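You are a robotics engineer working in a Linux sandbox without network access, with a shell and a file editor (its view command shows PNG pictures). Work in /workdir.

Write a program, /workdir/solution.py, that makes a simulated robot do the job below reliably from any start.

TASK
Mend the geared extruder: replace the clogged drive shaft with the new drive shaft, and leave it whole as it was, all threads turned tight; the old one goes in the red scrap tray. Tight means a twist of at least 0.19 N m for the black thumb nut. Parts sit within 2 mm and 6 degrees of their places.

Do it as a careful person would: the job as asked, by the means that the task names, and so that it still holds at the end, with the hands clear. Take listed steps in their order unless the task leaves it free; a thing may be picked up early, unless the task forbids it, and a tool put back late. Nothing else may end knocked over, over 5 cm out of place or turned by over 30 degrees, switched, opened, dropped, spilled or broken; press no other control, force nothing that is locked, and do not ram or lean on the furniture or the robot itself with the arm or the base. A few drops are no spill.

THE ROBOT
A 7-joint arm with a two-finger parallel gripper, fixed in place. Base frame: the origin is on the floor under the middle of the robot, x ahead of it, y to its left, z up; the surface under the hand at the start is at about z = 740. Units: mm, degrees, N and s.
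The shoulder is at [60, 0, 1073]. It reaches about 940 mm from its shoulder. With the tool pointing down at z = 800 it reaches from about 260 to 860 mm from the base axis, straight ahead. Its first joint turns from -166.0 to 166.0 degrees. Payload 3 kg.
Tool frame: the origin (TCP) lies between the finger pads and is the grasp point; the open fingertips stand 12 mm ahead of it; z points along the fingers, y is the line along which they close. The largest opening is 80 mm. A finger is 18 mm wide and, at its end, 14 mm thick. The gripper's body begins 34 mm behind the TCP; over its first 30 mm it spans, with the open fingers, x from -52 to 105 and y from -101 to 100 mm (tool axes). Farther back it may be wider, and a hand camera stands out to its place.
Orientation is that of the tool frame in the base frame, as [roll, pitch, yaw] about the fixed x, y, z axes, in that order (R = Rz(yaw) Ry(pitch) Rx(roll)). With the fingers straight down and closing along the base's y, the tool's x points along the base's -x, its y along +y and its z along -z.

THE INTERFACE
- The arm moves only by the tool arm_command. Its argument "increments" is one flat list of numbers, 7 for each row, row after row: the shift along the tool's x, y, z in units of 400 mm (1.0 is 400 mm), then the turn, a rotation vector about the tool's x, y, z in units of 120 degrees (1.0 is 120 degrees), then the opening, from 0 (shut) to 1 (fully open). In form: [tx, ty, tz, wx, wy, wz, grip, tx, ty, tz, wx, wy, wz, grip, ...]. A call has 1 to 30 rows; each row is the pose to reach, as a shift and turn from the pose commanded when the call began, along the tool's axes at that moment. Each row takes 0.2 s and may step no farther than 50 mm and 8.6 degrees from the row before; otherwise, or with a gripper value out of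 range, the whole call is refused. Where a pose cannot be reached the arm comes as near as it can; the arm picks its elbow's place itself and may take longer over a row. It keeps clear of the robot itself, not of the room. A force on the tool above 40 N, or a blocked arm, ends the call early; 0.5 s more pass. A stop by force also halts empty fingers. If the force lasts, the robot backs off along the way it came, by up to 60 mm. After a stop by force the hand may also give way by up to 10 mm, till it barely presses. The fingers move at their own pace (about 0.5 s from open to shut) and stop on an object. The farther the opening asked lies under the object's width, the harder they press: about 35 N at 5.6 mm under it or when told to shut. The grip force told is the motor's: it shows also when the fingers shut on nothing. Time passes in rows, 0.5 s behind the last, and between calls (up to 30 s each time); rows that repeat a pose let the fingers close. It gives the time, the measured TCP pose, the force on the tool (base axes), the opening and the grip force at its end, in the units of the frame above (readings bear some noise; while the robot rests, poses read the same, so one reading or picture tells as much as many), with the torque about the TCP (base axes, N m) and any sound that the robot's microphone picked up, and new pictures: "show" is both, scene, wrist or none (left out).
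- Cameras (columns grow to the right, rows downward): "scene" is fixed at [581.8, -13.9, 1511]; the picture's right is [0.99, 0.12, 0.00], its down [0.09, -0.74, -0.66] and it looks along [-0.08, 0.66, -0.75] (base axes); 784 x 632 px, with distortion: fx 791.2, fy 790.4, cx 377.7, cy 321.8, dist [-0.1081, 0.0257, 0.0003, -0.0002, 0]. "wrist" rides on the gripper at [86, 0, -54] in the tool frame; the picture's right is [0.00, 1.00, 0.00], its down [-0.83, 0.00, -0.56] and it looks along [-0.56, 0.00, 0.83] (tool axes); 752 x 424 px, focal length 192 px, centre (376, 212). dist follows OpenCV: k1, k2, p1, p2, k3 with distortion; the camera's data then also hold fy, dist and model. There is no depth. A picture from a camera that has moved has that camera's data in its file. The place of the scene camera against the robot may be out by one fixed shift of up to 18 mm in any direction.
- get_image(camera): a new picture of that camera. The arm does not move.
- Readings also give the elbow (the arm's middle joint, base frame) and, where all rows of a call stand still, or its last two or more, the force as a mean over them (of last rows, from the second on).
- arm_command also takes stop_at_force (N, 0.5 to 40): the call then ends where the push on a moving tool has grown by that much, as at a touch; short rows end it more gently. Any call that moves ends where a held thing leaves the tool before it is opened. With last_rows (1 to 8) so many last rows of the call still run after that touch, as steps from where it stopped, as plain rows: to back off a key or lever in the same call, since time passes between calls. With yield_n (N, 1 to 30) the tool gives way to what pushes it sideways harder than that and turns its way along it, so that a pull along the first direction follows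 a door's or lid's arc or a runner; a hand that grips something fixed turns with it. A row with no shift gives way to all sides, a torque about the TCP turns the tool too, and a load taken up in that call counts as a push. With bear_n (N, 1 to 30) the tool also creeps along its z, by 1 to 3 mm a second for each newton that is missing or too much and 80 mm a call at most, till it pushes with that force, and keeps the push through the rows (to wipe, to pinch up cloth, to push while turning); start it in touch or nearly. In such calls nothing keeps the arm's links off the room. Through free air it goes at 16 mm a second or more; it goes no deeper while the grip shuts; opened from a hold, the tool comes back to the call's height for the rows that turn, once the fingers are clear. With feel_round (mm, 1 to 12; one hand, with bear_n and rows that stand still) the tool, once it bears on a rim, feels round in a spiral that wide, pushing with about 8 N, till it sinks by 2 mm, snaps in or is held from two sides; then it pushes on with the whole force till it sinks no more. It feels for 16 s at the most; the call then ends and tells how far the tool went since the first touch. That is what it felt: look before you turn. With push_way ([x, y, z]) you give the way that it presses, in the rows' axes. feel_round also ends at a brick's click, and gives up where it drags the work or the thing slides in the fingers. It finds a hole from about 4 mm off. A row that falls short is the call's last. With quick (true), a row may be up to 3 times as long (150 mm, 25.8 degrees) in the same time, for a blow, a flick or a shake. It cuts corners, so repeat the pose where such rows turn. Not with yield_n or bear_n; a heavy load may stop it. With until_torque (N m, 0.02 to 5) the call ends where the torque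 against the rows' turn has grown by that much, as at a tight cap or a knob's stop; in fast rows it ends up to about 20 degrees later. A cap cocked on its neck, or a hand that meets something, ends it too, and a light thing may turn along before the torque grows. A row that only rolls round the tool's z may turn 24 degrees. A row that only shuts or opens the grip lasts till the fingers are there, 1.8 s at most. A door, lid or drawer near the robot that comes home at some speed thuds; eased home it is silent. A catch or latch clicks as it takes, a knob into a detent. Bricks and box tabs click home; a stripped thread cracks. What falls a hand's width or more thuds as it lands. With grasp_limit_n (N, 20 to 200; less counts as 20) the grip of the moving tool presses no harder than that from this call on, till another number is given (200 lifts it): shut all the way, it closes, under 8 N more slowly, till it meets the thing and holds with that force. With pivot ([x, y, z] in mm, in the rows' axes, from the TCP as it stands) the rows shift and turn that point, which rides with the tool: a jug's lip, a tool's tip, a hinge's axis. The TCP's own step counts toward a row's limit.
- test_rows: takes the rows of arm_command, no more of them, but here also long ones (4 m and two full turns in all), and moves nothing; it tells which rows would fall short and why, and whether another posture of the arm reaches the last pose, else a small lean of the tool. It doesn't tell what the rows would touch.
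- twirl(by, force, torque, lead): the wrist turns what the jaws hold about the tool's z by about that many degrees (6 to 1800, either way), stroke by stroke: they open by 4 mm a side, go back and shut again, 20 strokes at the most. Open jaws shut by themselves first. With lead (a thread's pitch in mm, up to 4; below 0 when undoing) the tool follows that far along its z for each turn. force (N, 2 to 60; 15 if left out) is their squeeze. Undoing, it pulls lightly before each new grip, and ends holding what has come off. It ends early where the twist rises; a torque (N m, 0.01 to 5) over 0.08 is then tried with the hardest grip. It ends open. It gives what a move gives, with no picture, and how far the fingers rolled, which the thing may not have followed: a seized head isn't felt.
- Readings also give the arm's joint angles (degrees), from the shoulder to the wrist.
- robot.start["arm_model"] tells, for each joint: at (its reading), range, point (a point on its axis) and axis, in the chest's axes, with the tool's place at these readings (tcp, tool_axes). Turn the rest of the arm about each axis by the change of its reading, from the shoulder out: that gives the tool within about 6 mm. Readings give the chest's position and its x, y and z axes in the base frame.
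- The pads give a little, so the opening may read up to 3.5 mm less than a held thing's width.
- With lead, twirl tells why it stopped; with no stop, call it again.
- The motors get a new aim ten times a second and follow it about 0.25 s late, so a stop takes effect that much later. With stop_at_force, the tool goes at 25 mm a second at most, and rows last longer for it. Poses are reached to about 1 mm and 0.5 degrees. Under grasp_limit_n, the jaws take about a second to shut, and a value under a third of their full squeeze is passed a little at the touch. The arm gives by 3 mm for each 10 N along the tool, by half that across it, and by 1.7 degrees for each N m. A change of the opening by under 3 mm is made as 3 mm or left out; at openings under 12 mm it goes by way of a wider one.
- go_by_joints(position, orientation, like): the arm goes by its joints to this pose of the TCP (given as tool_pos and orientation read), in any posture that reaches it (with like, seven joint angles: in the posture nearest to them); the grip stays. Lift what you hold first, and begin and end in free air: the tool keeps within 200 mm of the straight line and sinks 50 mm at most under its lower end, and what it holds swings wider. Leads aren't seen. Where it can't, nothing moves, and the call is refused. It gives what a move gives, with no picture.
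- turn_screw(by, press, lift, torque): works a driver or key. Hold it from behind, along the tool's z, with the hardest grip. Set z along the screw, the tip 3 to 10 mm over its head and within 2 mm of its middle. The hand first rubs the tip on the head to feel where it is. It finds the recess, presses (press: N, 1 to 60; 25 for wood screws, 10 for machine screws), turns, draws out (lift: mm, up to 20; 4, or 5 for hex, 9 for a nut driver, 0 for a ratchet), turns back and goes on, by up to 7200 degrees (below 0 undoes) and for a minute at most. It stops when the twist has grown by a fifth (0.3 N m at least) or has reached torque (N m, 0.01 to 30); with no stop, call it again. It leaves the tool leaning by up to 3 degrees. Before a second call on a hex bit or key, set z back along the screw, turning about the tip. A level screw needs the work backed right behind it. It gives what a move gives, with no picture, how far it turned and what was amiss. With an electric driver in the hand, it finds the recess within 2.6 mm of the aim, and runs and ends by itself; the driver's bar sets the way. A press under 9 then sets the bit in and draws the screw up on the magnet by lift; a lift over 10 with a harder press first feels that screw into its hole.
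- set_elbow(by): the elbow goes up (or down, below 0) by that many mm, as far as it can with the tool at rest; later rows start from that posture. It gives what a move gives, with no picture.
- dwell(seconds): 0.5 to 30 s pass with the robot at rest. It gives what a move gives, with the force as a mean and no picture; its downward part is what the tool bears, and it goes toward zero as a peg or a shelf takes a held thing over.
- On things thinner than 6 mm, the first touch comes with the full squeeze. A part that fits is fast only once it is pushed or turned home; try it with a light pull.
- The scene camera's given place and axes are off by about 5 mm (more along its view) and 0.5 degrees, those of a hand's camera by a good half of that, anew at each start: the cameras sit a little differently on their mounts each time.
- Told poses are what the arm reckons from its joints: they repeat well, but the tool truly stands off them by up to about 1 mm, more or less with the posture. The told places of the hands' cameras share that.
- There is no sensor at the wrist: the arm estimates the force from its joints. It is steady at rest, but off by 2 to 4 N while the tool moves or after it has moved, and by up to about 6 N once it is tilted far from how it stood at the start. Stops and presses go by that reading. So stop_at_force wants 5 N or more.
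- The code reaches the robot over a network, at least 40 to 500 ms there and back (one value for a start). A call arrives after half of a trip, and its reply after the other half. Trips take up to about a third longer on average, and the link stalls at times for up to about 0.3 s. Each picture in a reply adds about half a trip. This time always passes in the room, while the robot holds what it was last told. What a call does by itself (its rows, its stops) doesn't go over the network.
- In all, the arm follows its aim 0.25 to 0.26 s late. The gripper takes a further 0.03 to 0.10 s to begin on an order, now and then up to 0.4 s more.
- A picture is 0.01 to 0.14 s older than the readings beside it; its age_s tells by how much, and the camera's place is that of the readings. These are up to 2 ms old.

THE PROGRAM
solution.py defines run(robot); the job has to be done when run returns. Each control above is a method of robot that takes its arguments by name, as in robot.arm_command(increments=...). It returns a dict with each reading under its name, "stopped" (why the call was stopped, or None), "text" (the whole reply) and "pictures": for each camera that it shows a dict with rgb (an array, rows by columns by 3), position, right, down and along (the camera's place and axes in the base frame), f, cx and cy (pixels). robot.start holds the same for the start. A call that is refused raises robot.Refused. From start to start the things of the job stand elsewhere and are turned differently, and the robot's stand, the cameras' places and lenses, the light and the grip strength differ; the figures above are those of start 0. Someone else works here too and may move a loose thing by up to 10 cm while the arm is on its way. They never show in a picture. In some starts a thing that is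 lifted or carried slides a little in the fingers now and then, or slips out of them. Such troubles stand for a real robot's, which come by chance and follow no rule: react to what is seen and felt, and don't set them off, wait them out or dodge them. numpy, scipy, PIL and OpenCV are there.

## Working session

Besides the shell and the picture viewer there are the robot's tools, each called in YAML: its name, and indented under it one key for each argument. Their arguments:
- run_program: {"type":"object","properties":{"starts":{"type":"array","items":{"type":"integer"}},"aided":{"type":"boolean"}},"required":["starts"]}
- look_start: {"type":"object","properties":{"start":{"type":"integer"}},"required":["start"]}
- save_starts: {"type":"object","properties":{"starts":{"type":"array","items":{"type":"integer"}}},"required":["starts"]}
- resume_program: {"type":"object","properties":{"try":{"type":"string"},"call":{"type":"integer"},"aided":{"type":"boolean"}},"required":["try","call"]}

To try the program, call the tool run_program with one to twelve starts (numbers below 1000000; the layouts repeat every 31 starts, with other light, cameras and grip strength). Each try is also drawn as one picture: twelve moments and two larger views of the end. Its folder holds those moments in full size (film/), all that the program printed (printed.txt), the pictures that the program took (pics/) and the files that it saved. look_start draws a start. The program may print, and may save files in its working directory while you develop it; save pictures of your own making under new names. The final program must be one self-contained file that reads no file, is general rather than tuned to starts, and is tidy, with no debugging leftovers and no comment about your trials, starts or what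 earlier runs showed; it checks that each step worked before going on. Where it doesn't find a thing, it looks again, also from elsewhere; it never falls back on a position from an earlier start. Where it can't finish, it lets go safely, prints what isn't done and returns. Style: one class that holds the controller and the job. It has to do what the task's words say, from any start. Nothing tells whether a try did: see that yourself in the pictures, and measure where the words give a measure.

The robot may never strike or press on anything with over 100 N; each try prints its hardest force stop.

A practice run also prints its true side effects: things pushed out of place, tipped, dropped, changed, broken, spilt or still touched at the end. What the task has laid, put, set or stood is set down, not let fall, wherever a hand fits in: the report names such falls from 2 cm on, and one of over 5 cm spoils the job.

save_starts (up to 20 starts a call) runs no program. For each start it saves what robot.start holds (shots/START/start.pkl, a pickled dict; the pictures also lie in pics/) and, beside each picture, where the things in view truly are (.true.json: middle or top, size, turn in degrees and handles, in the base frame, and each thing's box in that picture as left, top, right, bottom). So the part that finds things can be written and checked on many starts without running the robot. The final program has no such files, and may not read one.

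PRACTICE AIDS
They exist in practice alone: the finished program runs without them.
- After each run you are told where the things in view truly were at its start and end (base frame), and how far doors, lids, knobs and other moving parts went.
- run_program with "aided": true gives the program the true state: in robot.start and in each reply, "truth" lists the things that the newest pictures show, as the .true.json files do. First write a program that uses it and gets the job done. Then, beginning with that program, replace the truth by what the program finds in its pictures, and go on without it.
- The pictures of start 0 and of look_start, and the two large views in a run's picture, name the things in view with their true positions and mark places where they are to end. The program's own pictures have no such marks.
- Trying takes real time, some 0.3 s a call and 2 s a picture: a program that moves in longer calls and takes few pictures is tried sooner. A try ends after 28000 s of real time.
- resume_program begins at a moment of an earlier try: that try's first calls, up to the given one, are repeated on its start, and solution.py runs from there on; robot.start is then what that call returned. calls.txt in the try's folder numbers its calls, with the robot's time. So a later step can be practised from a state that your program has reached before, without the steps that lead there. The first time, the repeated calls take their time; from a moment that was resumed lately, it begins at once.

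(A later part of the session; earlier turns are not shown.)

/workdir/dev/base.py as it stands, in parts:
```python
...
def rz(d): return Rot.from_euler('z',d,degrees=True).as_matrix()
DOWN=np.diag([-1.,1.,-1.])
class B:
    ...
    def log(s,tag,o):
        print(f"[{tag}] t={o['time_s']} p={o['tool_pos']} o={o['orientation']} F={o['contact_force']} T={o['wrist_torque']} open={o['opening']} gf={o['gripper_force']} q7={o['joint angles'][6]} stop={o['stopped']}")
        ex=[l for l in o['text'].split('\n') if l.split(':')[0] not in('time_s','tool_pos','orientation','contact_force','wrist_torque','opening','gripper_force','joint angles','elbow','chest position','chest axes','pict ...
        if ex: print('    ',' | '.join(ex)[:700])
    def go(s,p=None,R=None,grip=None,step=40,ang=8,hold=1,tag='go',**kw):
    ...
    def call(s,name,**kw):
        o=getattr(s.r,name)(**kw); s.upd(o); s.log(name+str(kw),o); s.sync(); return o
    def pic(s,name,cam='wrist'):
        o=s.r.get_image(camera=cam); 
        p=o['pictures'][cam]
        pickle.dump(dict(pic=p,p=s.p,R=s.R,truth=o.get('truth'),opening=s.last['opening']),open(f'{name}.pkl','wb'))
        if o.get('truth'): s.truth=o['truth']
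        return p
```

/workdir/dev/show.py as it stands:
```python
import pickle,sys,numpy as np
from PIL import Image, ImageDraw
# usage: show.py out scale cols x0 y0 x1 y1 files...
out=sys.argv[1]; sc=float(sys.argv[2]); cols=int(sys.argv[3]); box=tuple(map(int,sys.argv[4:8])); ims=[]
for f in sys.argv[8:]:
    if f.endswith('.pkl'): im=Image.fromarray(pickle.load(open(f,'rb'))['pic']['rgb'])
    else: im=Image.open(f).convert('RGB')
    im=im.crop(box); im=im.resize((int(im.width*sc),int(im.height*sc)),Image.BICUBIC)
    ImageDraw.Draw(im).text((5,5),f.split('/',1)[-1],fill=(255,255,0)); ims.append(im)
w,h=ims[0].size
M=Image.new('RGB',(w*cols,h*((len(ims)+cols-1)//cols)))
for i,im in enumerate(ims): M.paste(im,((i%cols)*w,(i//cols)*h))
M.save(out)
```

View /tmp/a.png

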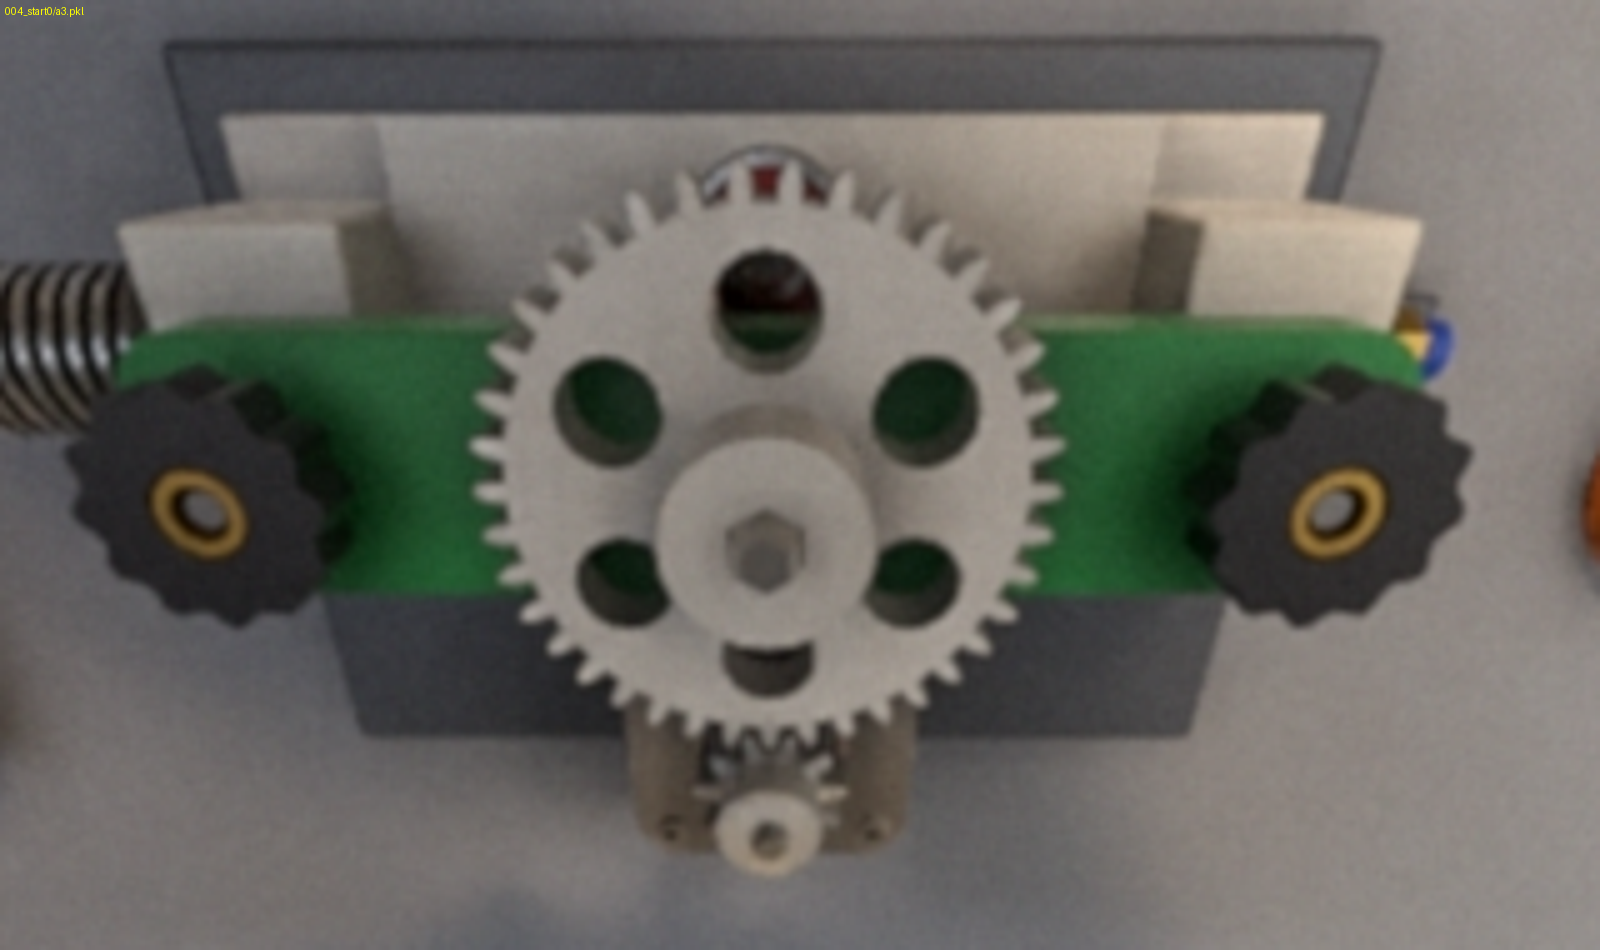

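View /tmp/b.png

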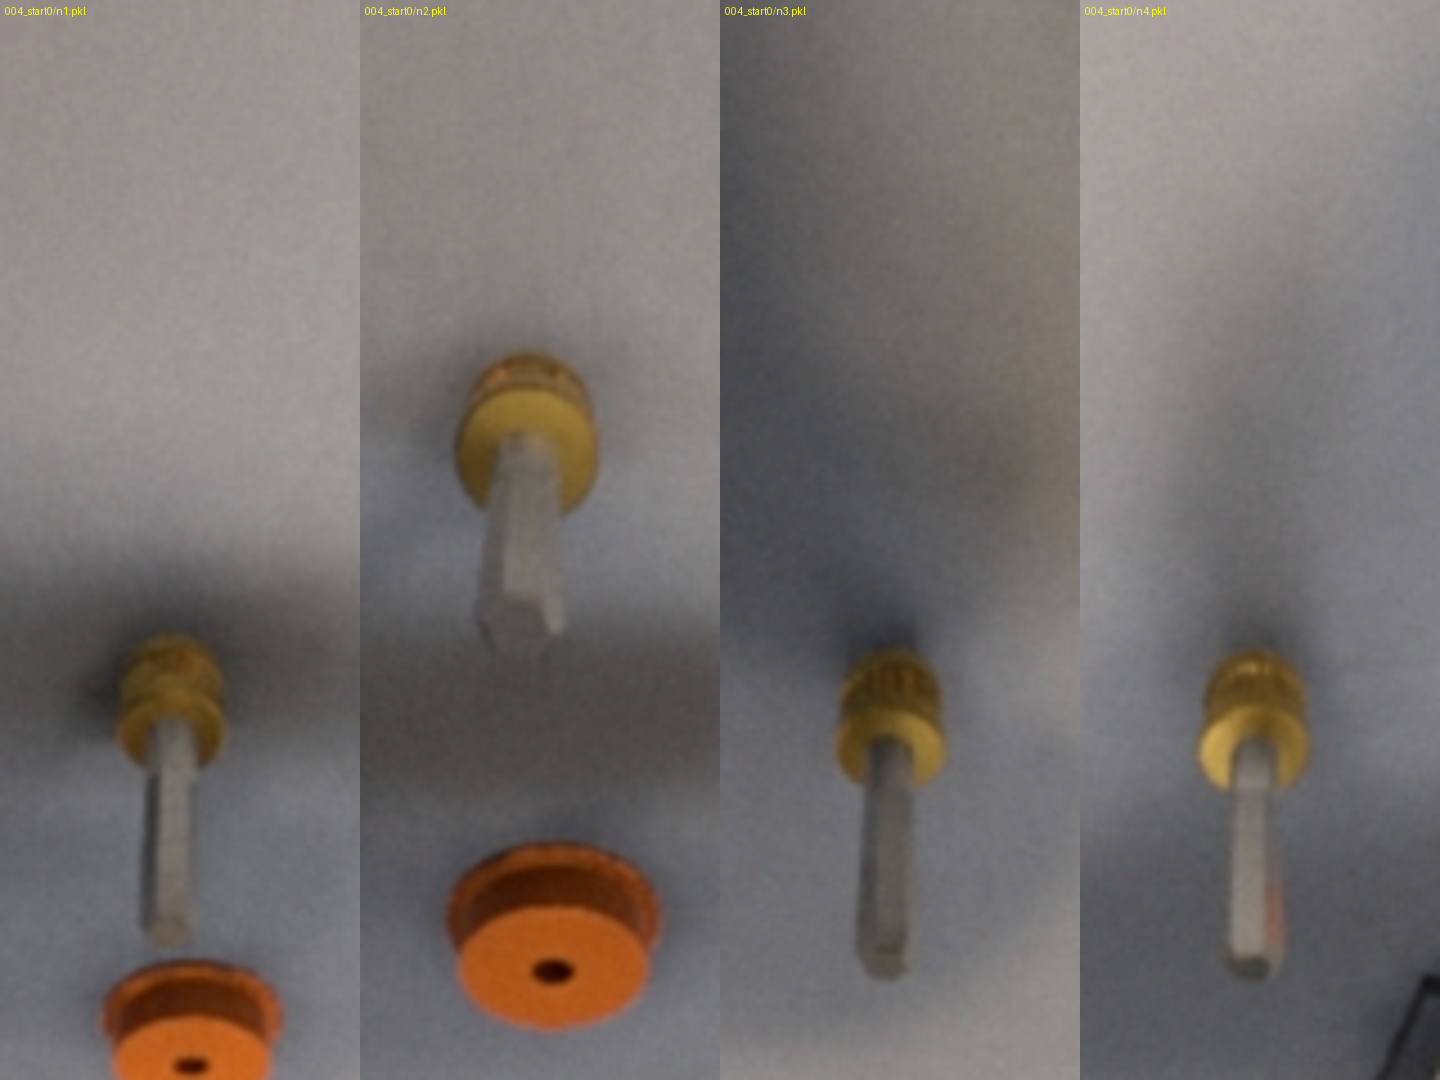

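```bash
cd /workdir; sed -i "s/'pictures','truth')\]/'pictures','truth') and not l.startswith('joints allow')]/" dev/base.py
cat >> dev/base.py <<'E'
    def tru(s,*names):
        for t in s.truth:
            if any(n in t['name'] for n in names): print('      truth',t['name'],t.get('centre'),t['yaw'],t.get('tilt'),t.get('foot_top_z'))
E
cat > solution.py <<'E'
import sys; sys.path.insert(0,'/workdir/dev')
from base import *
def run(robot):
    b=B(robot)
    C=np.array([558.6,558.6,0]); E=rz(-45)
    W=lambda x,y,z: C+E@np.array([x,y,z],float)
    R0=E@rz(90)@DOWN
    b.go(W(0,0,900),R0,grip=45)
    b.go(W(0,0,819),step=20,hold=2); b.pic('g0')
    b.go(grip=0,hold=3,tag='grip'); b.pic('g1'); b.tru('big')
    b.go(W(0,0,829),step=2,tag='lift'); b.pic('g2'); b.tru('big','clog','small')
    b.go(W(0,0,860),step=5,tag='lift'); b.pic('g3'); b.tru('big','clog','small')
    b.go(W(80,-130,860)); b.go(W(80,-130,772))
    b.go(W(80,-130,755),step=2,stop_at_force=6,tag='down');  b.pic('g4'); b.tru('big')
    b.go(grip=45,hold=2); b.go(b.cp+[0,0,100]); 
    b.go(W(0,50,860)); b.pic('e0'); b.tru('big','clog','small')
    for i,x in enumerate((61.5,-61.5)):
        b.go(W(x,0,860),R0); b.go(W(x,0,810),step=15,hold=2); b.pic(f'nut{i}_0')
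        b.go(grip=0,hold=3,tag='grip'); b.pic(f'nut{i}_1'); b.tru('black')
        b.call('twirl',by=-1800,force=30,lead=-1.0)
        b.pic(f'nut{i}_2'); b.tru('black')
        return
E
```

```text
(no output)
```

run_program:
  starts: [0]
  aided: true

```text
start 0: the program ran to its end; ended at 91 s after 24 calls; force stops 0; side effects: none; picture: runs/005_start0/film.png
truly, at the start (base frame, mm): idler bearing middle [543.0, 543.0, 775.0], turned -45.0 degrees; new drive shaft middle [370.0, 605.0, 775.0], turned -26.0 degrees; green bearing cover middle [559.0, 559.0, 791.0], turned -45.0 degrees; small white gear middle [587.0, 587.0, 807.0], turned 45.0 degrees; big white gear middle [559.0, 559.0, 808.0], turned -45.0 degrees; black thumb nut middle [515.0, 602.0, 803.0], turned -45.0 degrees; black thumb nut middle [602.0, 515.0, 803.0], turned -45.0 degrees; clogged drive shaft middle [559.0, 559.0, 790.0], turned -45.0 degrees; red scrap tray top [714.0, 424.0, 744.0], turned -45.0 degrees; orange shaft holder middle [449.0, 689.0, 747.0], turned -45.0 degrees
truly, at the end (base frame, mm): idler bearing middle [543.0, 543.0, 775.0], turned -45.0 degrees; new drive shaft middle [370.0, 605.0, 775.0], turned -26.0 degrees; green bearing cover middle [559.0, 559.0, 791.0], turned -45.0 degrees; small white gear middle [587.0, 587.0, 807.0], turned 45.0 degrees; big white gear middle [524.0, 410.0, 752.0], turned -45.0 degrees; black thumb nut middle [515.0, 602.0, 803.0], turned -45.0 degrees; black thumb nut middle [602.0, 515.0, 806.0], turned 164.0 degrees; clogged drive shaft middle [559.0, 559.0, 790.0], turned -45.0 degrees; red scrap tray top [714.0, 424.0, 744.0], turned -45.0 degrees; red scrap tray middle [714.0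, 424.0, 754.0], turned -45.0 degrees; leaflet middle [716.0, 787.0, 873.0], turned -45.0 degrees; brown pizza box inner wall middle [771.0, 234.0, 741.0], turned to 0.0 degrees (shut 90.0, open 0.0); brown pizza box wall top middle [790.0, 214.0, 741.0], turned to -0.0 degrees (shut 90.0, open 0.0); brown pizza box left front ear middle [884.0, 270.0, 741.0], turned to -0.0 degrees (shut 90.0, open 0.0); brown pizza box front wall middle [810.0, 194.0, 741.0], turned to -0.0 degrees (shut 90.0, open 0.0); narrow terminal block middle [328.0, 789.0, 754.0], turned -45.0 degrees
truly, parts that move: brown pizza box inner wall turns from 90 (shut) to 0 (open) degrees: 0 at the start, 0 to 0 on the way, 0 at the end; brown pizza box wall top turns from 90 (shut) to 0 (open) degrees: -0 at the start, -0 to -0 on the way, -0 at the end; brown pizza box front wall turns from 90 (shut) to 0 (open) degrees: -0 at the start, -0 to -0 on the way, -0 at the end; brown pizza box left front ear turns from 90 (shut) to 0 (open) degrees: -0 at the start, -0 to -0 on the way, -0 at the end
.0] -45.0 0 [756.0, 825.0]
[go] t=12.9 p=[522.1, 410.3, 859.7] o=[-179.9, 0.0, -134.9] F=[0.3, 0.6, 0.7] T=[0.03, -0.12, -0.07] open=21.4 gf=35.0 q7=-3.3 stop=None
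[go] t=14.3 p=[523.4, 409.9, 772.1] o=[180.0, 0.0, -134.9] F=[0.6, -0.5, 0.2] T=[0.06, -0.27, 0.03] open=21.4 gf=35.1 q7=-3.1 stop=None
[down] t=16.5 p=[523.5, 410.4, 764.1] o=[180.0, 0.0, -134.9] F=[-0.7, -0.2, 1.7] T=[-0.06, -0.18, 0.21] open=21.4 gf=35.0 q7=-3.1 stop=stopped in row 7: the force on the tool changed by as much as was asked; the commanded pose now lies on the row's line, as far along as the tool got
     stopped in row 7: the force on the tool changed by as much as was asked; the commanded pose now lies on the row's line, as far along as the tool got
      truth big white gear [524.0, 410.0, 753.0] -45.0 1 [740.0, 765.0]
[go] t=18.1 p=[523.5, 410.4, 764.1] o=[180.0, 0.0, -134.9] F=[-0.5, 0.1, 1.1] T=[-0.07, -0.21, 0.19] open=45.3 gf=0.1 q7=-3.1 stop=None
     mean force: [-0.54, -0.01, 1.08]
[go] t=19.6 p=[523.1, 410.0, 864.0] o=[180.0, 0.0, -134.9] F=[0.9, -0.4, -0.4] T=[0.1, 0.01, -0.03] open=45.3 gf=0.1 q7=-3.0 stop=None
[go] t=21.5 p=[593.5, 593.7, 859.6] o=[-179.9, -0.1, -134.9] F=[0.4, -0.6, 0.5] T=[0.01, -0.21, 0.01] open=45.3 gf=0.1 q7=3.7 stop=None
      truth small white gear [587.0, 587.0, 807.0] 45.0 0 [797.0, 816.0]
      truth big white gear [524.0, 410.0, 752.0] -45.0 0 [740.0, 765.0]
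      truth clogged drive shaft [559.0, 559.0, 790.0] -45.0 0 [756.0, 825.0]
[go] t=23.0 p=[602.1, 514.5, 859.4] o=[180.0, 0.1, -134.9] F=[0.0, 0.2, 1.6] T=[0.12, -0.14, 0.01] open=45.3 gf=0.1 q7=-0.6 stop=None
[go] t=24.9 p=[602.1, 514.8, 809.5] o=[180.0, 0.0, -134.9] F=[0.4, -0.3, 1.5] T=[0.15, -0.2, 0.09] open=45.3 gf=0.1 q7=-0.4 stop=None
     mean force: [0.71, -0.12, 1.11]
[grip] t=26.7 p=[602.2, 514.6, 809.6] o=[-179.9, 0.0, -134.9] F=[1.1, -1.4, 1.0] T=[0.21, -0.27, 0.07] open=26.4 gf=35.1 q7=-0.4 stop=None
     mean force: [1.11, -0.62, 1.17]
      truth black thumb nut [515.0, 602.0, 803.0] -45.0 0 [796.0, 811.0]
      truth black thumb nut [602.0, 515.0, 803.0] -45.0 0 [796.0, 811.0]
[twirl{'by': -1800, 'force': 30, 'lead': -1.0}] t=90.6 p=[602.3, 514.9, 813.5] o=[179.5, 0.0, 74.8] F=[0.3, 0.6, 0.9] T=[0.02, -0.04, 0.01] open=41.5 gf=0.1 q7=-193.3 stop=None
     mean force: [0.28, 0.6, 0.95] | fingers rolled: -930.0 | strokes: 6
      truth black thumb nut [515.0, 602.0, 803.0] -45.0 0 [796.0, 811.0]
      truth black thumb nut [602.0, 515.0, 806.0] 164.0 0 [799.0, 814.0]
```

```bash
cd /workdir; cut -c1-200 runs/005_start0/printed.txt | head -22; cat runs/005_start0/calls.txt | tail -5 | cut -c1-200; python3 dev/show.py /tmp/a.png 2 3 226 100 526 380 runs/005_start0/{g0,g1,g3,e0,nut0_1,nut0_2}.pkl
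```

```text
[go] t=2.6 p=[558.3, 557.7, 898.8] o=[179.8, -0.2, -134.9] F=[0.7, -0.3, 0.5] T=[0.09, -0.02, -0.01] open=45.0 gf=0.0 q7=3.9 stop=None
[go] t=4.7 p=[558.6, 558.6, 819.6] o=[179.9, 0.0, -134.9] F=[2.3, 0.9, 3.5] T=[0.05, -0.11, 0.24] open=45.0 gf=0.5 q7=4.1 stop=None
     mean force: [1.57, 0.38, 2.95]
[grip] t=6.5 p=[558.6, 558.4, 819.9] o=[179.8, 0.1, -134.9] F=[0.9, 1.0, 3.1] T=[-0.03, -0.08, 0.12] open=21.4 gf=35.0 q7=4.1 stop=None
     mean force: [1.24, 1.13, 3.12]
      truth big white gear [559.0, 558.0, 808.0] -45.0 0 [796.0, 821.0]
[lift] t=8.6 p=[558.3, 558.4, 829.2] o=[179.8, 0.1, -134.9] F=[0.3, 1.0, 0.0] T=[-0.05, -0.23, -0.12] open=21.4 gf=35.3 q7=4.1 stop=None
      truth small white gear [587.0, 587.0, 807.0] 45.0 0 [797.0, 816.0]
      truth big white gear [558.0, 558.0, 818.0] -45.0 0 [805.0, 831.0]
      truth clogged drive shaft [559.0, 559.0, 790.0] -45.0 0 [755.0, 825.0]
[lift] t=11.0 p=[558.0, 558.0, 860.5] o=[179.8, 0.1, -134.9] F=[1.4, 0.1, 0.5] T=[0.17, -0.04, -0.12] open=21.4 gf=34.7 q7=4.1 stop=None
      truth small white gear [587.0, 587.0, 807.0] 45.0 0 [797.0, 816.0]
      truth big white gear [558.0, 558.0, 849.0] -45.0 0 [836.0, 862.0]
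      truth clogged drive shaft [559.0, 559.0, 790.0] -45.0 0 [756.0, 825.0]
[go] t=12.9 p=[522.1, 410.3, 859.7] o=[-179.9, 0.0, -134.9] F=[0.3, 0.6, 0.7] T=[0.03, -0.12, -0.07] open=21.4 gf=35.0 q7=-3.3 stop=None
[go] t=14.3 p=[523.4, 409.9, 772.1] o=[180.0, 0.0, -134.9] F=[0.6, -0.5, 0.2] T=[0.06, -0.27, 0.03] open=21.4 gf=35.1 q7=-3.1 stop=None
[down] t=16.5 p=[523.5, 410.4, 764.1] o=[180.0, 0.0, -134.9] F=[-0.7, -0.2, 1.7] T=[-0.06, -0.18, 0.21] open=21.4 gf=35.0 q7=-3.1 stop=stopped in row 7: the force on the tool changed by as much as was
     stopped in row 7: the force on the tool changed by as much as was asked; the commanded pose now lies on the row's line, as far along as the tool got
      truth big white gear [524.0, 410.0, 753.0] -45.0 1 [740.0, 765.0]
[go] t=18.1 p=[523.5, 410.4, 764.1] o=[180.0, 0.0, -134.9] F=[-0.5, 0.1, 1.1] T=[-0.07, -0.21, 0.19] open=45.3 gf=0.1 q7=-3.1 stop=None
     mean force: [-0.54, -0.01, 1.08]
[go] t=19.6 p=[523.1, 410.0, 864.0] o=[180.0, 0.0, -134.9] F=[0.9, -0.4, -0.4] T=[0.1, 0.01, -0.03] open=45.3 gf=0.1 q7=-3.0 stop=None
20 25.0 s get_image
21 26.7 s arm_command
22 26.9 s get_image
23 90.6 s twirl
24 90.7 s get_image
```

View /tmp/a.png

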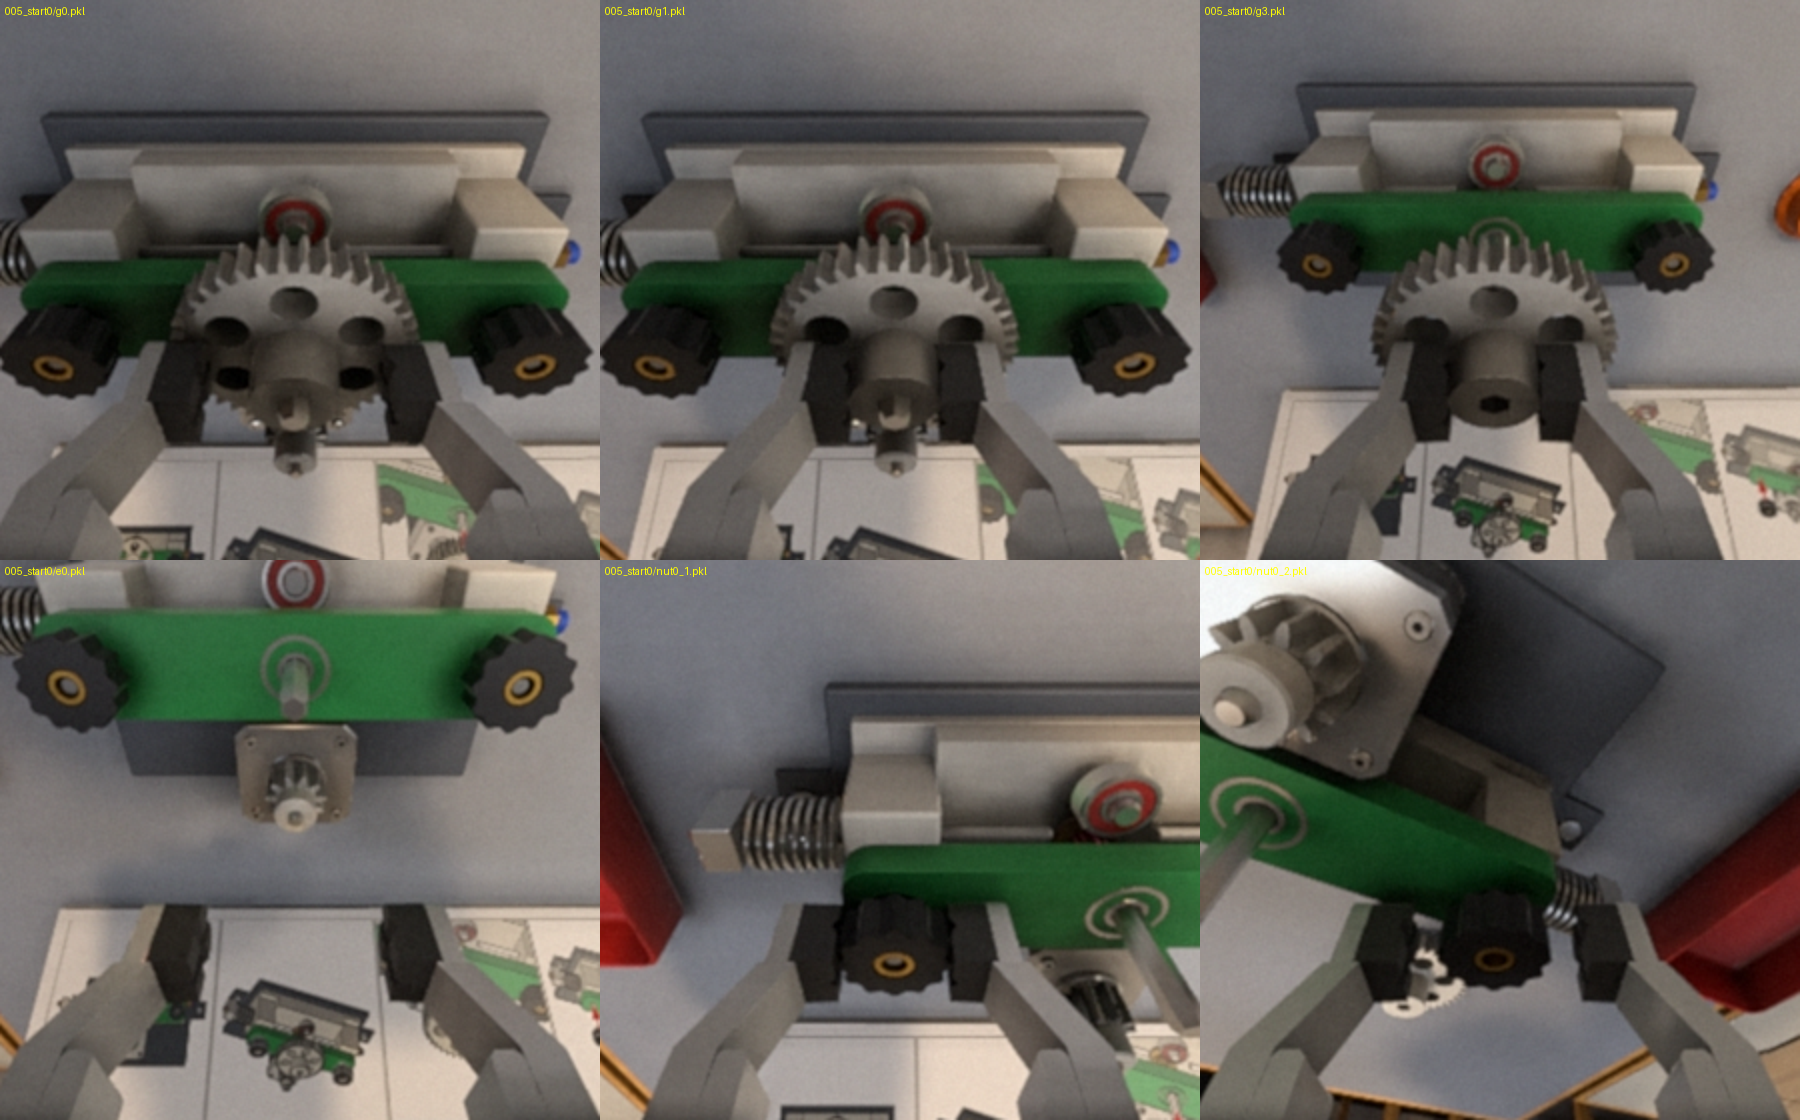

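```bash
cd /workdir; cat > solution.py <<'E'
import sys; sys.path.insert(0,'/workdir/dev')
from base import *
def run(robot):
    b=B(robot)
    C=np.array([558.6,558.6,0]); E=rz(-45)
    W=lambda x,y,z: C+E@np.array([x,y,z],float)
    R0=E@rz(90)@DOWN
    for k in range(4):
        o=b.call('twirl',by=-1800,force=30,lead=-1.0)
        b.pic(f'nut0_{k}'); b.tru('black')
        if o['opening']<30: break
    b.grip=0
    b.go(b.cp+[0,0,40],step=5); b.pic('nut0_up'); b.tru('black')
E
```

```text
(no output)
```

resume_program:
  try: "005_start0"
  call: 24
  aided: true

```text
start 0: the program ran to its end; ended at 196 s after 6 calls; force stops 0; side effects: ex nut is still touched; picture: runs/006_start0/film.png
truly, at the start (base frame, mm): idler bearing middle [543.0, 543.0, 775.0], turned -45.0 degrees; new drive shaft middle [370.0, 605.0, 775.0], turned -26.0 degrees; green bearing cover middle [559.0, 559.0, 791.0], turned -45.0 degrees; small white gear middle [587.0, 587.0, 807.0], turned 45.0 degrees; big white gear middle [559.0, 559.0, 808.0], turned -45.0 degrees; black thumb nut middle [515.0, 602.0, 803.0], turned -45.0 degrees; black thumb nut middle [602.0, 515.0, 803.0], turned -45.0 degrees; clogged drive shaft middle [559.0, 559.0, 790.0], turned -45.0 degrees; red scrap tray top [714.0, 424.0, 744.0], turned -45.0 degrees; orange shaft holder middle [449.0, 689.0, 747.0], turned -45.0 degrees
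truly, at the end (base frame, mm): idler bearing middle [543.0, 543.0, 775.0], turned -45.0 degrees; new drive shaft middle [370.0, 605.0, 775.0], turned -26.0 degrees; green bearing cover middle [559.0, 559.0, 791.0], turned -45.0 degrees; small white gear middle [587.0, 587.0, 807.0], turned 45.0 degrees; big white gear middle [524.0, 410.0, 752.0], turned -45.0 degrees; black thumb nut middle [515.0, 602.0, 803.0], turned -45.0 degrees; black thumb nut middle [602.0, 515.0, 855.0], turned -18.0 degrees; clogged drive shaft middle [559.0, 559.0, 790.0], turned -45.0 degrees; red scrap tray top [714.0, 424.0, 744.0], turned -45.0 degrees; red scrap tray middle [714.0, 424.0, 754.0], turned -45.0 degrees; orange shaft holder middle [449.0, 689.0, 747.0], turned -45.0 degrees; leaflet middle [716.0, 787.0, 873.0], turned -45.0 degrees; brown pizza box inner wall middle [771.0, 234.0, 741.0], turned to 0.0 degrees (shut 90.0, open 0.0); brown pizza box wall top middle [790.0, 214.0, 741.0], turned to -0.0 degrees (shut 90.0, open 0.0); brown pizza box left front ear middle [884.0, 270.0, 741.0], turned to -0.0 degrees (shut 90.0, open 0.0); brown pizza box front wall middle [810.0, 194.0, 741.0], turned to -0.0 degrees (shut 90.0, open 0.0)
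truly, parts that move: brown pizza box inner wall turns from 90 (shut) to 0 (open) degrees: 0 at the start, 0 to 0 on the way, 0 at the end; brown pizza box wall top turns from 90 (shut) to 0 (open) degrees: -0 at the start, -0 to -0 on the way, -0 at the end; brown pizza box right front ear turns from 90 (shut) to 0 (open) degrees: -0 at the start, -0 to -0 on the way, -0 at the end; brown pizza box front wall turns from 90 (shut) to 0 (open) degrees: -0 at the start, -0 to -0 on the way, -0 at the end; brown pizza box left front ear turns from 90 (shut) to 0 (open) degrees: -0 at the start, -0 to -0 on the way, -0 at the end
[twirl{'by': -1800, 'force': 30, 'lead': -1.0}] t=162.8 p=[602.6, 514.9, 816.4] o=[-179.9, -0.5, 75.1] F=[0.6, -0.5, 0.3] T=[0.1, -0.09, 0.11] open=41.5 gf=0.0 q7=-193.8 stop=None
     mean force: [0.6, -0.5, 0.38] | fingers rolled: -900.0 | strokes: 6
      truth black thumb nut [515.0, 602.0, 803.0] -45.0 0 [796.0, 811.0]
      truth black thumb nut [602.0, 515.0, 809.0] -17.0 0 [801.0, 816.0]
[twirl{'by': -1800, 'force': 30, 'lead': -1.0}] t=193.0 p=[602.4, 515.3, 822.5] o=[-179.6, -0.2, 74.8] F=[1.2, -0.1, 0.5] T=[0.13, -0.04, -0.18] open=26.4 gf=27.3 q7=-193.7 stop=it has come off its thread and is still held
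     fingers rolled: -360.0 | strokes: 3 | stopped: it has come off its thread and is still held
      truth black thumb nut [515.0, 602.0, 803.0] -45.0 0 [796.0, 811.0]
      truth black thumb nut [602.0, 515.0, 815.0] -18.0 0 [807.0, 822.0]
[go] t=195.7 p=[602.1, 515.2, 863.0] o=[-179.6, -0.2, 74.8] F=[2.1, -0.7, 0.8] T=[0.12, 0.12, -0.01] open=26.4 gf=34.3 q7=-194.1 stop=None
      truth black thumb nut [515.0, 602.0, 803.0] -45.0 0 [796.0, 811.0]
      truth black thumb nut [602.0, 515.0, 855.0] -18.0 0 [847.0, 862.0]
```

```bash
cd /workdir; cat > solution.py <<'E'
import sys; sys.path.insert(0,'/workdir/dev')
from base import *
def run(robot):
    b=B(robot); b.grip=0
    C=np.array([558.6,558.6,0]); E=rz(-45)
    W=lambda x,y,z: C+E@np.array([x,y,z],float)
    R0=E@rz(90)@DOWN
    b.go(W(61.5,0,870),rz(100)@R0); b.go(W(10,-120,870),R0)
    b.go(W(10,-120,765)); b.go(W(10,-120,745),step=2,stop_at_force=6,tag='down'); b.pic('nutdown'); b.tru('black')
    b.go(grip=45,hold=2); b.go(b.cp+[0,0,110]); 
    b.go(W(-61.5,0,860),R0); b.go(W(-61.5,0,810),step=15,hold=2)
    for k in range(5):
        o=b.call('twirl',by=-1800,force=30,lead=-1.0)
        if o['opening']<30: break
    b.grip=0
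    b.go(b.cp+[0,0,50],step=5); b.pic('nut1_up'); b.tru('black')
    b.go(W(-61.5,0,870),rz(100)@R0); b.go(W(-40,-120,870),R0)
    b.go(W(-40,-120,765)); b.go(W(-40,-120,745),step=2,stop_at_force=6,tag='down'); b.pic('nutdown1'); b.tru('black')
    b.go(grip=55,hold=2); b.go(b.cp+[0,0,110]); 
    b.go(W(0,0,860)); b.pic('c0');  b.go(W(0,50,850)); b.pic('c1'); b.go(W(60,30,830)); b.pic('c2')
E
```

```text
(no output)
```

resume_program:
  try: "006_start0"
  call: 30
  aided: true

```text
start 0: the program ran to its end; ended at 414 s after 27 calls; force stops 0; side effects: none; picture: runs/007_start0/film.png
truly, at the start (base frame, mm): idler bearing middle [543.0, 543.0, 775.0], turned -45.0 degrees; new drive shaft middle [370.0, 605.0, 775.0], turned -26.0 degrees; green bearing cover middle [559.0, 559.0, 791.0], turned -45.0 degrees; small white gear middle [587.0, 587.0, 807.0], turned 45.0 degrees; big white gear middle [559.0, 559.0, 808.0], turned -45.0 degrees; black thumb nut middle [515.0, 602.0, 803.0], turned -45.0 degrees; black thumb nut middle [602.0, 515.0, 803.0], turned -45.0 degrees; clogged drive shaft middle [559.0, 559.0, 790.0], turned -45.0 degrees; red scrap tray top [714.0, 424.0, 744.0], turned -45.0 degrees; orange shaft holder middle [449.0, 689.0, 747.0], turned -45.0 degrees
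truly, at the end (base frame, mm): idler bearing middle [543.0, 543.0, 775.0], turned -45.0 degrees; new drive shaft middle [370.0, 605.0, 775.0], turned -26.0 degrees; green bearing cover middle [559.0, 559.0, 791.0], turned -45.0 degrees; small white gear middle [587.0, 587.0, 807.0], turned 45.0 degrees; big white gear middle [524.0, 410.0, 752.0], turned -45.0 degrees; black thumb nut middle [446.0, 502.0, 747.0], turned -47.0 degrees; black thumb nut middle [498.0, 449.0, 747.0], turned 128.0 degrees; clogged drive shaft middle [559.0, 559.0, 790.0], turned -45.0 degrees; red scrap tray top [714.0, 424.0, 744.0], turned -45.0 degrees; red scrap tray middle [714.0, 424.0, 754.0], turned -45.0 degrees; orange shaft holder middle [449.0, 689.0, 747.0], turned -45.0 degrees; leaflet middle [716.0, 787.0, 873.0], turned -45.0 degrees; brown pizza box inner wall middle [771.0, 234.0, 741.0], turned to 0.0 degrees (shut 90.0, open 0.0); brown pizza box wall top middle [790.0, 214.0, 741.0], turned to -0.0 degrees (shut 90.0, open 0.0); brown pizza box left front ear middle [884.0, 270.0, 741.0], turned to -0.0 degrees (shut 90.0, open 0.0); brown pizza box front wall middle [810.0, 194.0, 741.0], turned to -0.0 degrees (shut 90.0, open 0.0)
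truly, parts that move: brown pizza box inner wall turns from 90 (shut) to 0 (open) degrees: 0 at the start, 0 to 0 on the way, 0 at the end; brown pizza box wall top turns from 90 (shut) to 0 (open) degrees: -0 at the start, -0 to -0 on the way, -0 at the end; brown pizza box left front ear turns from 90 (shut) to 0 (open) degrees: -0 at the start, -0 to -0 on the way, -0 at the end; brown pizza box front wall turns from 90 (shut) to 0 (open) degrees: -0 at the start, -0 to -0 on the way, -0 at the end
2] o=[-179.5, -0.4, 84.1] F=[1.1, -0.4, 0.3] T=[0.12, -0.17, 0.0] open=41.5 gf=0.1 q7=-194.1 stop=None
     mean force: [1.04, -0.47, 0.27] | fingers rolled: -900.0 | strokes: 6
[twirl{'by': -1800, 'force': 30, 'lead': -1.0}] t=392.2 p=[515.2, 602.5, 822.1] o=[-179.6, -0.6, 84.1] F=[1.4, -0.3, 0.5] T=[0.08, 0.08, -0.15] open=26.4 gf=26.8 q7=-194.1 stop=it has come off its thread and is still held
     fingers rolled: -540.0 | strokes: 4 | stopped: it has come off its thread and is still held
[go] t=395.1 p=[515.3, 602.3, 871.8] o=[-179.6, -0.6, 84.1] F=[-0.3, -0.4, 0.4] T=[0.23, -0.07, -0.22] open=26.4 gf=34.7 q7=-194.6 stop=None
      truth black thumb nut [515.0, 602.0, 865.0] 172.0 1 [857.0, 873.0]
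      truth black thumb nut [482.0, 467.0, 747.0] 132.0 0 [740.0, 755.0]
[go] t=399.1 p=[514.9, 602.1, 869.7] o=[-179.9, 0.1, -34.6] F=[0.8, -0.6, 0.8] T=[0.15, -0.06, 0.06] open=26.4 gf=34.5 q7=-82.7 stop=None
[go] t=402.7 p=[445.6, 501.3, 869.6] o=[-180.0, 0.0, -134.7] F=[1.6, 0.3, -0.8] T=[0.1, 0.05, -0.07] open=26.4 gf=34.4 q7=11.0 stop=None
[go] t=404.1 p=[445.7, 501.9, 764.6] o=[-180.0, 0.1, -134.9] F=[0.5, -0.6, 1.1] T=[0.19, -0.06, -0.1] open=26.4 gf=34.6 q7=12.6 stop=None
[down] t=406.5 p=[445.7, 502.4, 754.2] o=[-180.0, 0.0, -134.9] F=[-0.7, 0.0, 1.4] T=[0.12, -0.16, 0.01] open=26.4 gf=34.5 q7=12.7 stop=stopped in row 9: the force on the tool changed by as much as was asked; the commanded pose now lies on the row's line, as far along as the tool got
     stopped in row 9: the force on the tool changed by as much as was asked; the commanded pose now lies on the row's line, as far along as the tool got
      truth black thumb nut [446.0, 502.0, 748.0] -47.0 1 [740.0, 755.0]
      truth black thumb nut [482.0, 467.0, 747.0] 132.0 0 [740.0, 755.0]
[go] t=408.1 p=[445.7, 502.4, 754.2] o=[-180.0, 0.0, -134.9] F=[-0.7, 0.0, 0.8] T=[0.13, -0.17, 0.02] open=55.5 gf=0.1 q7=12.7 stop=None
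     mean force: [-0.69, 0.03, 0.83]
[go] t=409.6 p=[445.2, 501.6, 864.4] o=[-180.0, 0.1, -134.9] F=[1.1, -0.8, 0.5] T=[0.16, -0.05, -0.05] open=55.5 gf=0.0 q7=11.5 stop=None
[go] t=411.2 p=[558.4, 557.9, 860.0] o=[180.0, -0.1, -134.9] F=[0.1, -0.5, 0.3] T=[0.03, -0.23, -0.16] open=55.5 gf=0.0 q7=6.3 stop=None
[go] t=412.7 p=[593.6, 593.3, 849.7] o=[180.0, 0.0, -134.9] F=[0.5, -0.7, 0.9] T=[0.1, -0.22, -0.08] open=55.5 gf=0.0 q7=5.0 stop=None
[go] t=414.1 p=[621.9, 536.7, 830.2] o=[180.0, 0.1, -134.9] F=[0.6, 0.3, 0.5] T=[-0.09, -0.08, 0.08] open=55.5 gf=0.1 q7=1.2 stop=None
```

```bash
cd /workdir; python3 dev/show.py /tmp/a.png 2.2 2 176 60 576 330 runs/007_start0/{c0,c1,c2,nut1_up}.pkl; cat > solution.py <<'E'
import sys; sys.path.insert(0,'/workdir/dev')
from base import *
def run(robot):
    b=B(robot)
    C=np.array([558.6,558.6,0]); E=rz(-45)
    W=lambda x,y,z: C+E@np.array([x,y,z],float)
    R0=E@rz(90)@DOWN
    b.go(W(60,0,880)); R1=rz(90)@R0
    b.go(W(0,0,880),R1,grip=50); b.pic('c3')
    b.go(W(0,0,840)); b.pic('c4')
    b.go(W(-40,0,840)); b.pic('c5')
    b.go(W(40,0,840)); b.pic('c6')
E
```

```text
(no output)
```

View /tmp/a.png

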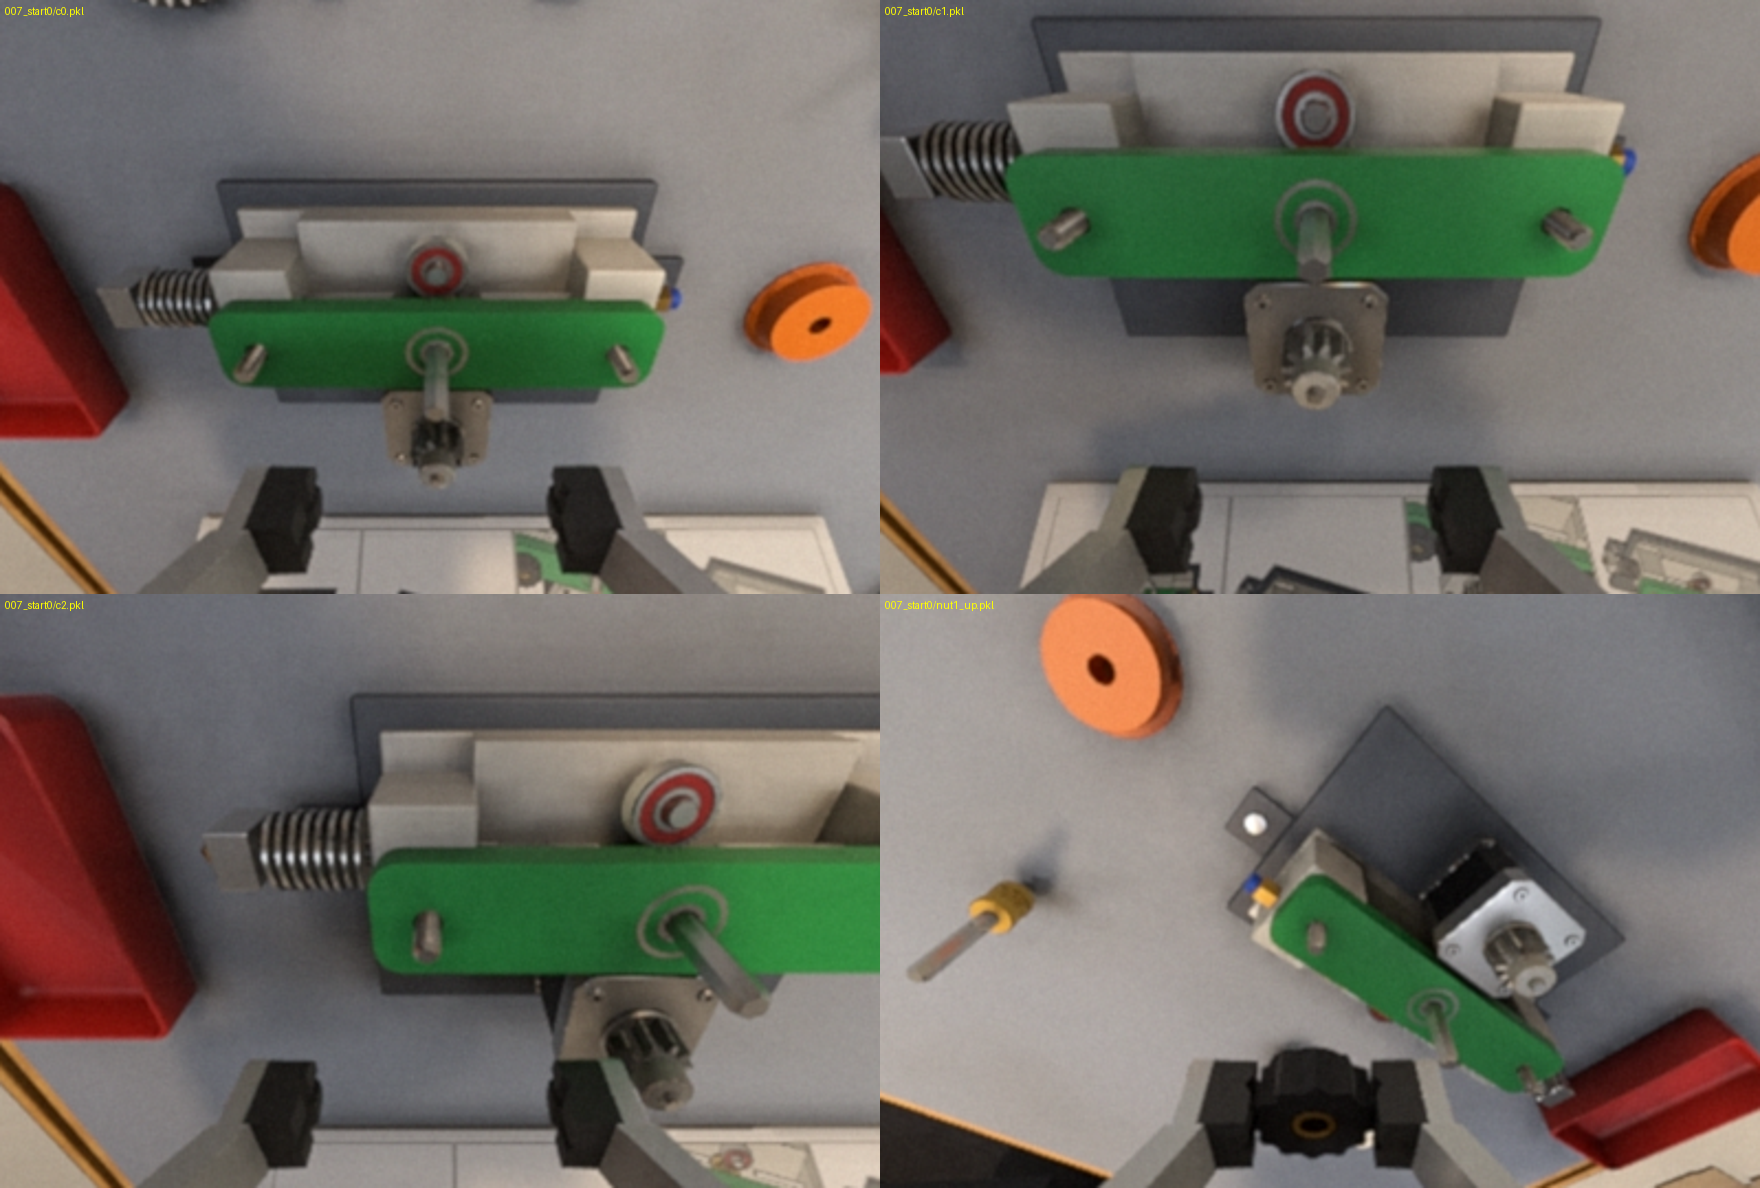

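```bash
cd /workdir; tail -1 runs/007_start0/calls.txt; cat > solution.py <<'E'
import sys; sys.path.insert(0,'/workdir/dev')
from base import *
def run(robot):
    b=B(robot)
    C=np.array([558.6,558.6,0]); E=rz(-45)
    W=lambda x,y,z: C+E@np.array([x,y,z],float)
    R0=E@rz(90)@DOWN
    b.go(W(60,0,880)); R1=rz(90)@R0
    b.go(W(-36,0,860),R1,grip=48); b.pic('c3')
    b.go(W(-36,0,799),step=15,hold=2); b.pic('c4')
    b.go(grip=0,hold=3,tag='grip'); b.pic('c5'); b.tru('green')
    b.go(W(-36,0,815),step=2,tag='lift'); b.pic('c6'); b.tru('green','clog')
    b.go(W(-36,0,850),step=4,tag='lift'); b.pic('c7'); b.tru('green','clog')
    b.go(W(0,-200,860)); b.go(W(0,-200,762))
    b.go(W(0,-200,745),step=2,stop_at_force=6,tag='down'); b.pic('c8'); b.tru('green')
    b.go(grip=48,hold=2); b.go(b.cp+[0,0,110]);  b.pic('c9'); b.tru('green')
    b.go(W(0,0,860),R0,grip=25); b.pic('s0'); b.go(W(0,50,850)); b.pic('s1'); b.go(W(0,0,850))
    b.go(W(0,0,817),step=15,hold=2); b.pic('s2')
    b.go(grip=0,hold=3,tag='grip'); b.pic('s3'); b.tru('clog')
    b.go(W(0,0,835),step=2,tag='lift'); b.pic('s4'); b.tru('clog','idler')
    b.go(W(0,0,885),step=5,tag='lift'); b.pic('s5'); b.tru('clog','idler')
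    b.go(W(205,14,885)); b.go(W(205,14,818)); 
    b.go(W(205,14,795),step=2,stop_at_force=6,tag='down'); b.pic('s6'); b.tru('clog')
    b.go(grip=25,hold=2); b.go(b.cp+[0,0,80]);  b.pic('s7'); b.tru('clog')
    b.go(W(0,0,860)); b.pic('b0'); b.go(W(0,60,835)); b.pic('b1'); b.go(W(0,86,835)); b.pic('b2')
E
```

```text
57 414.3 s get_image
```

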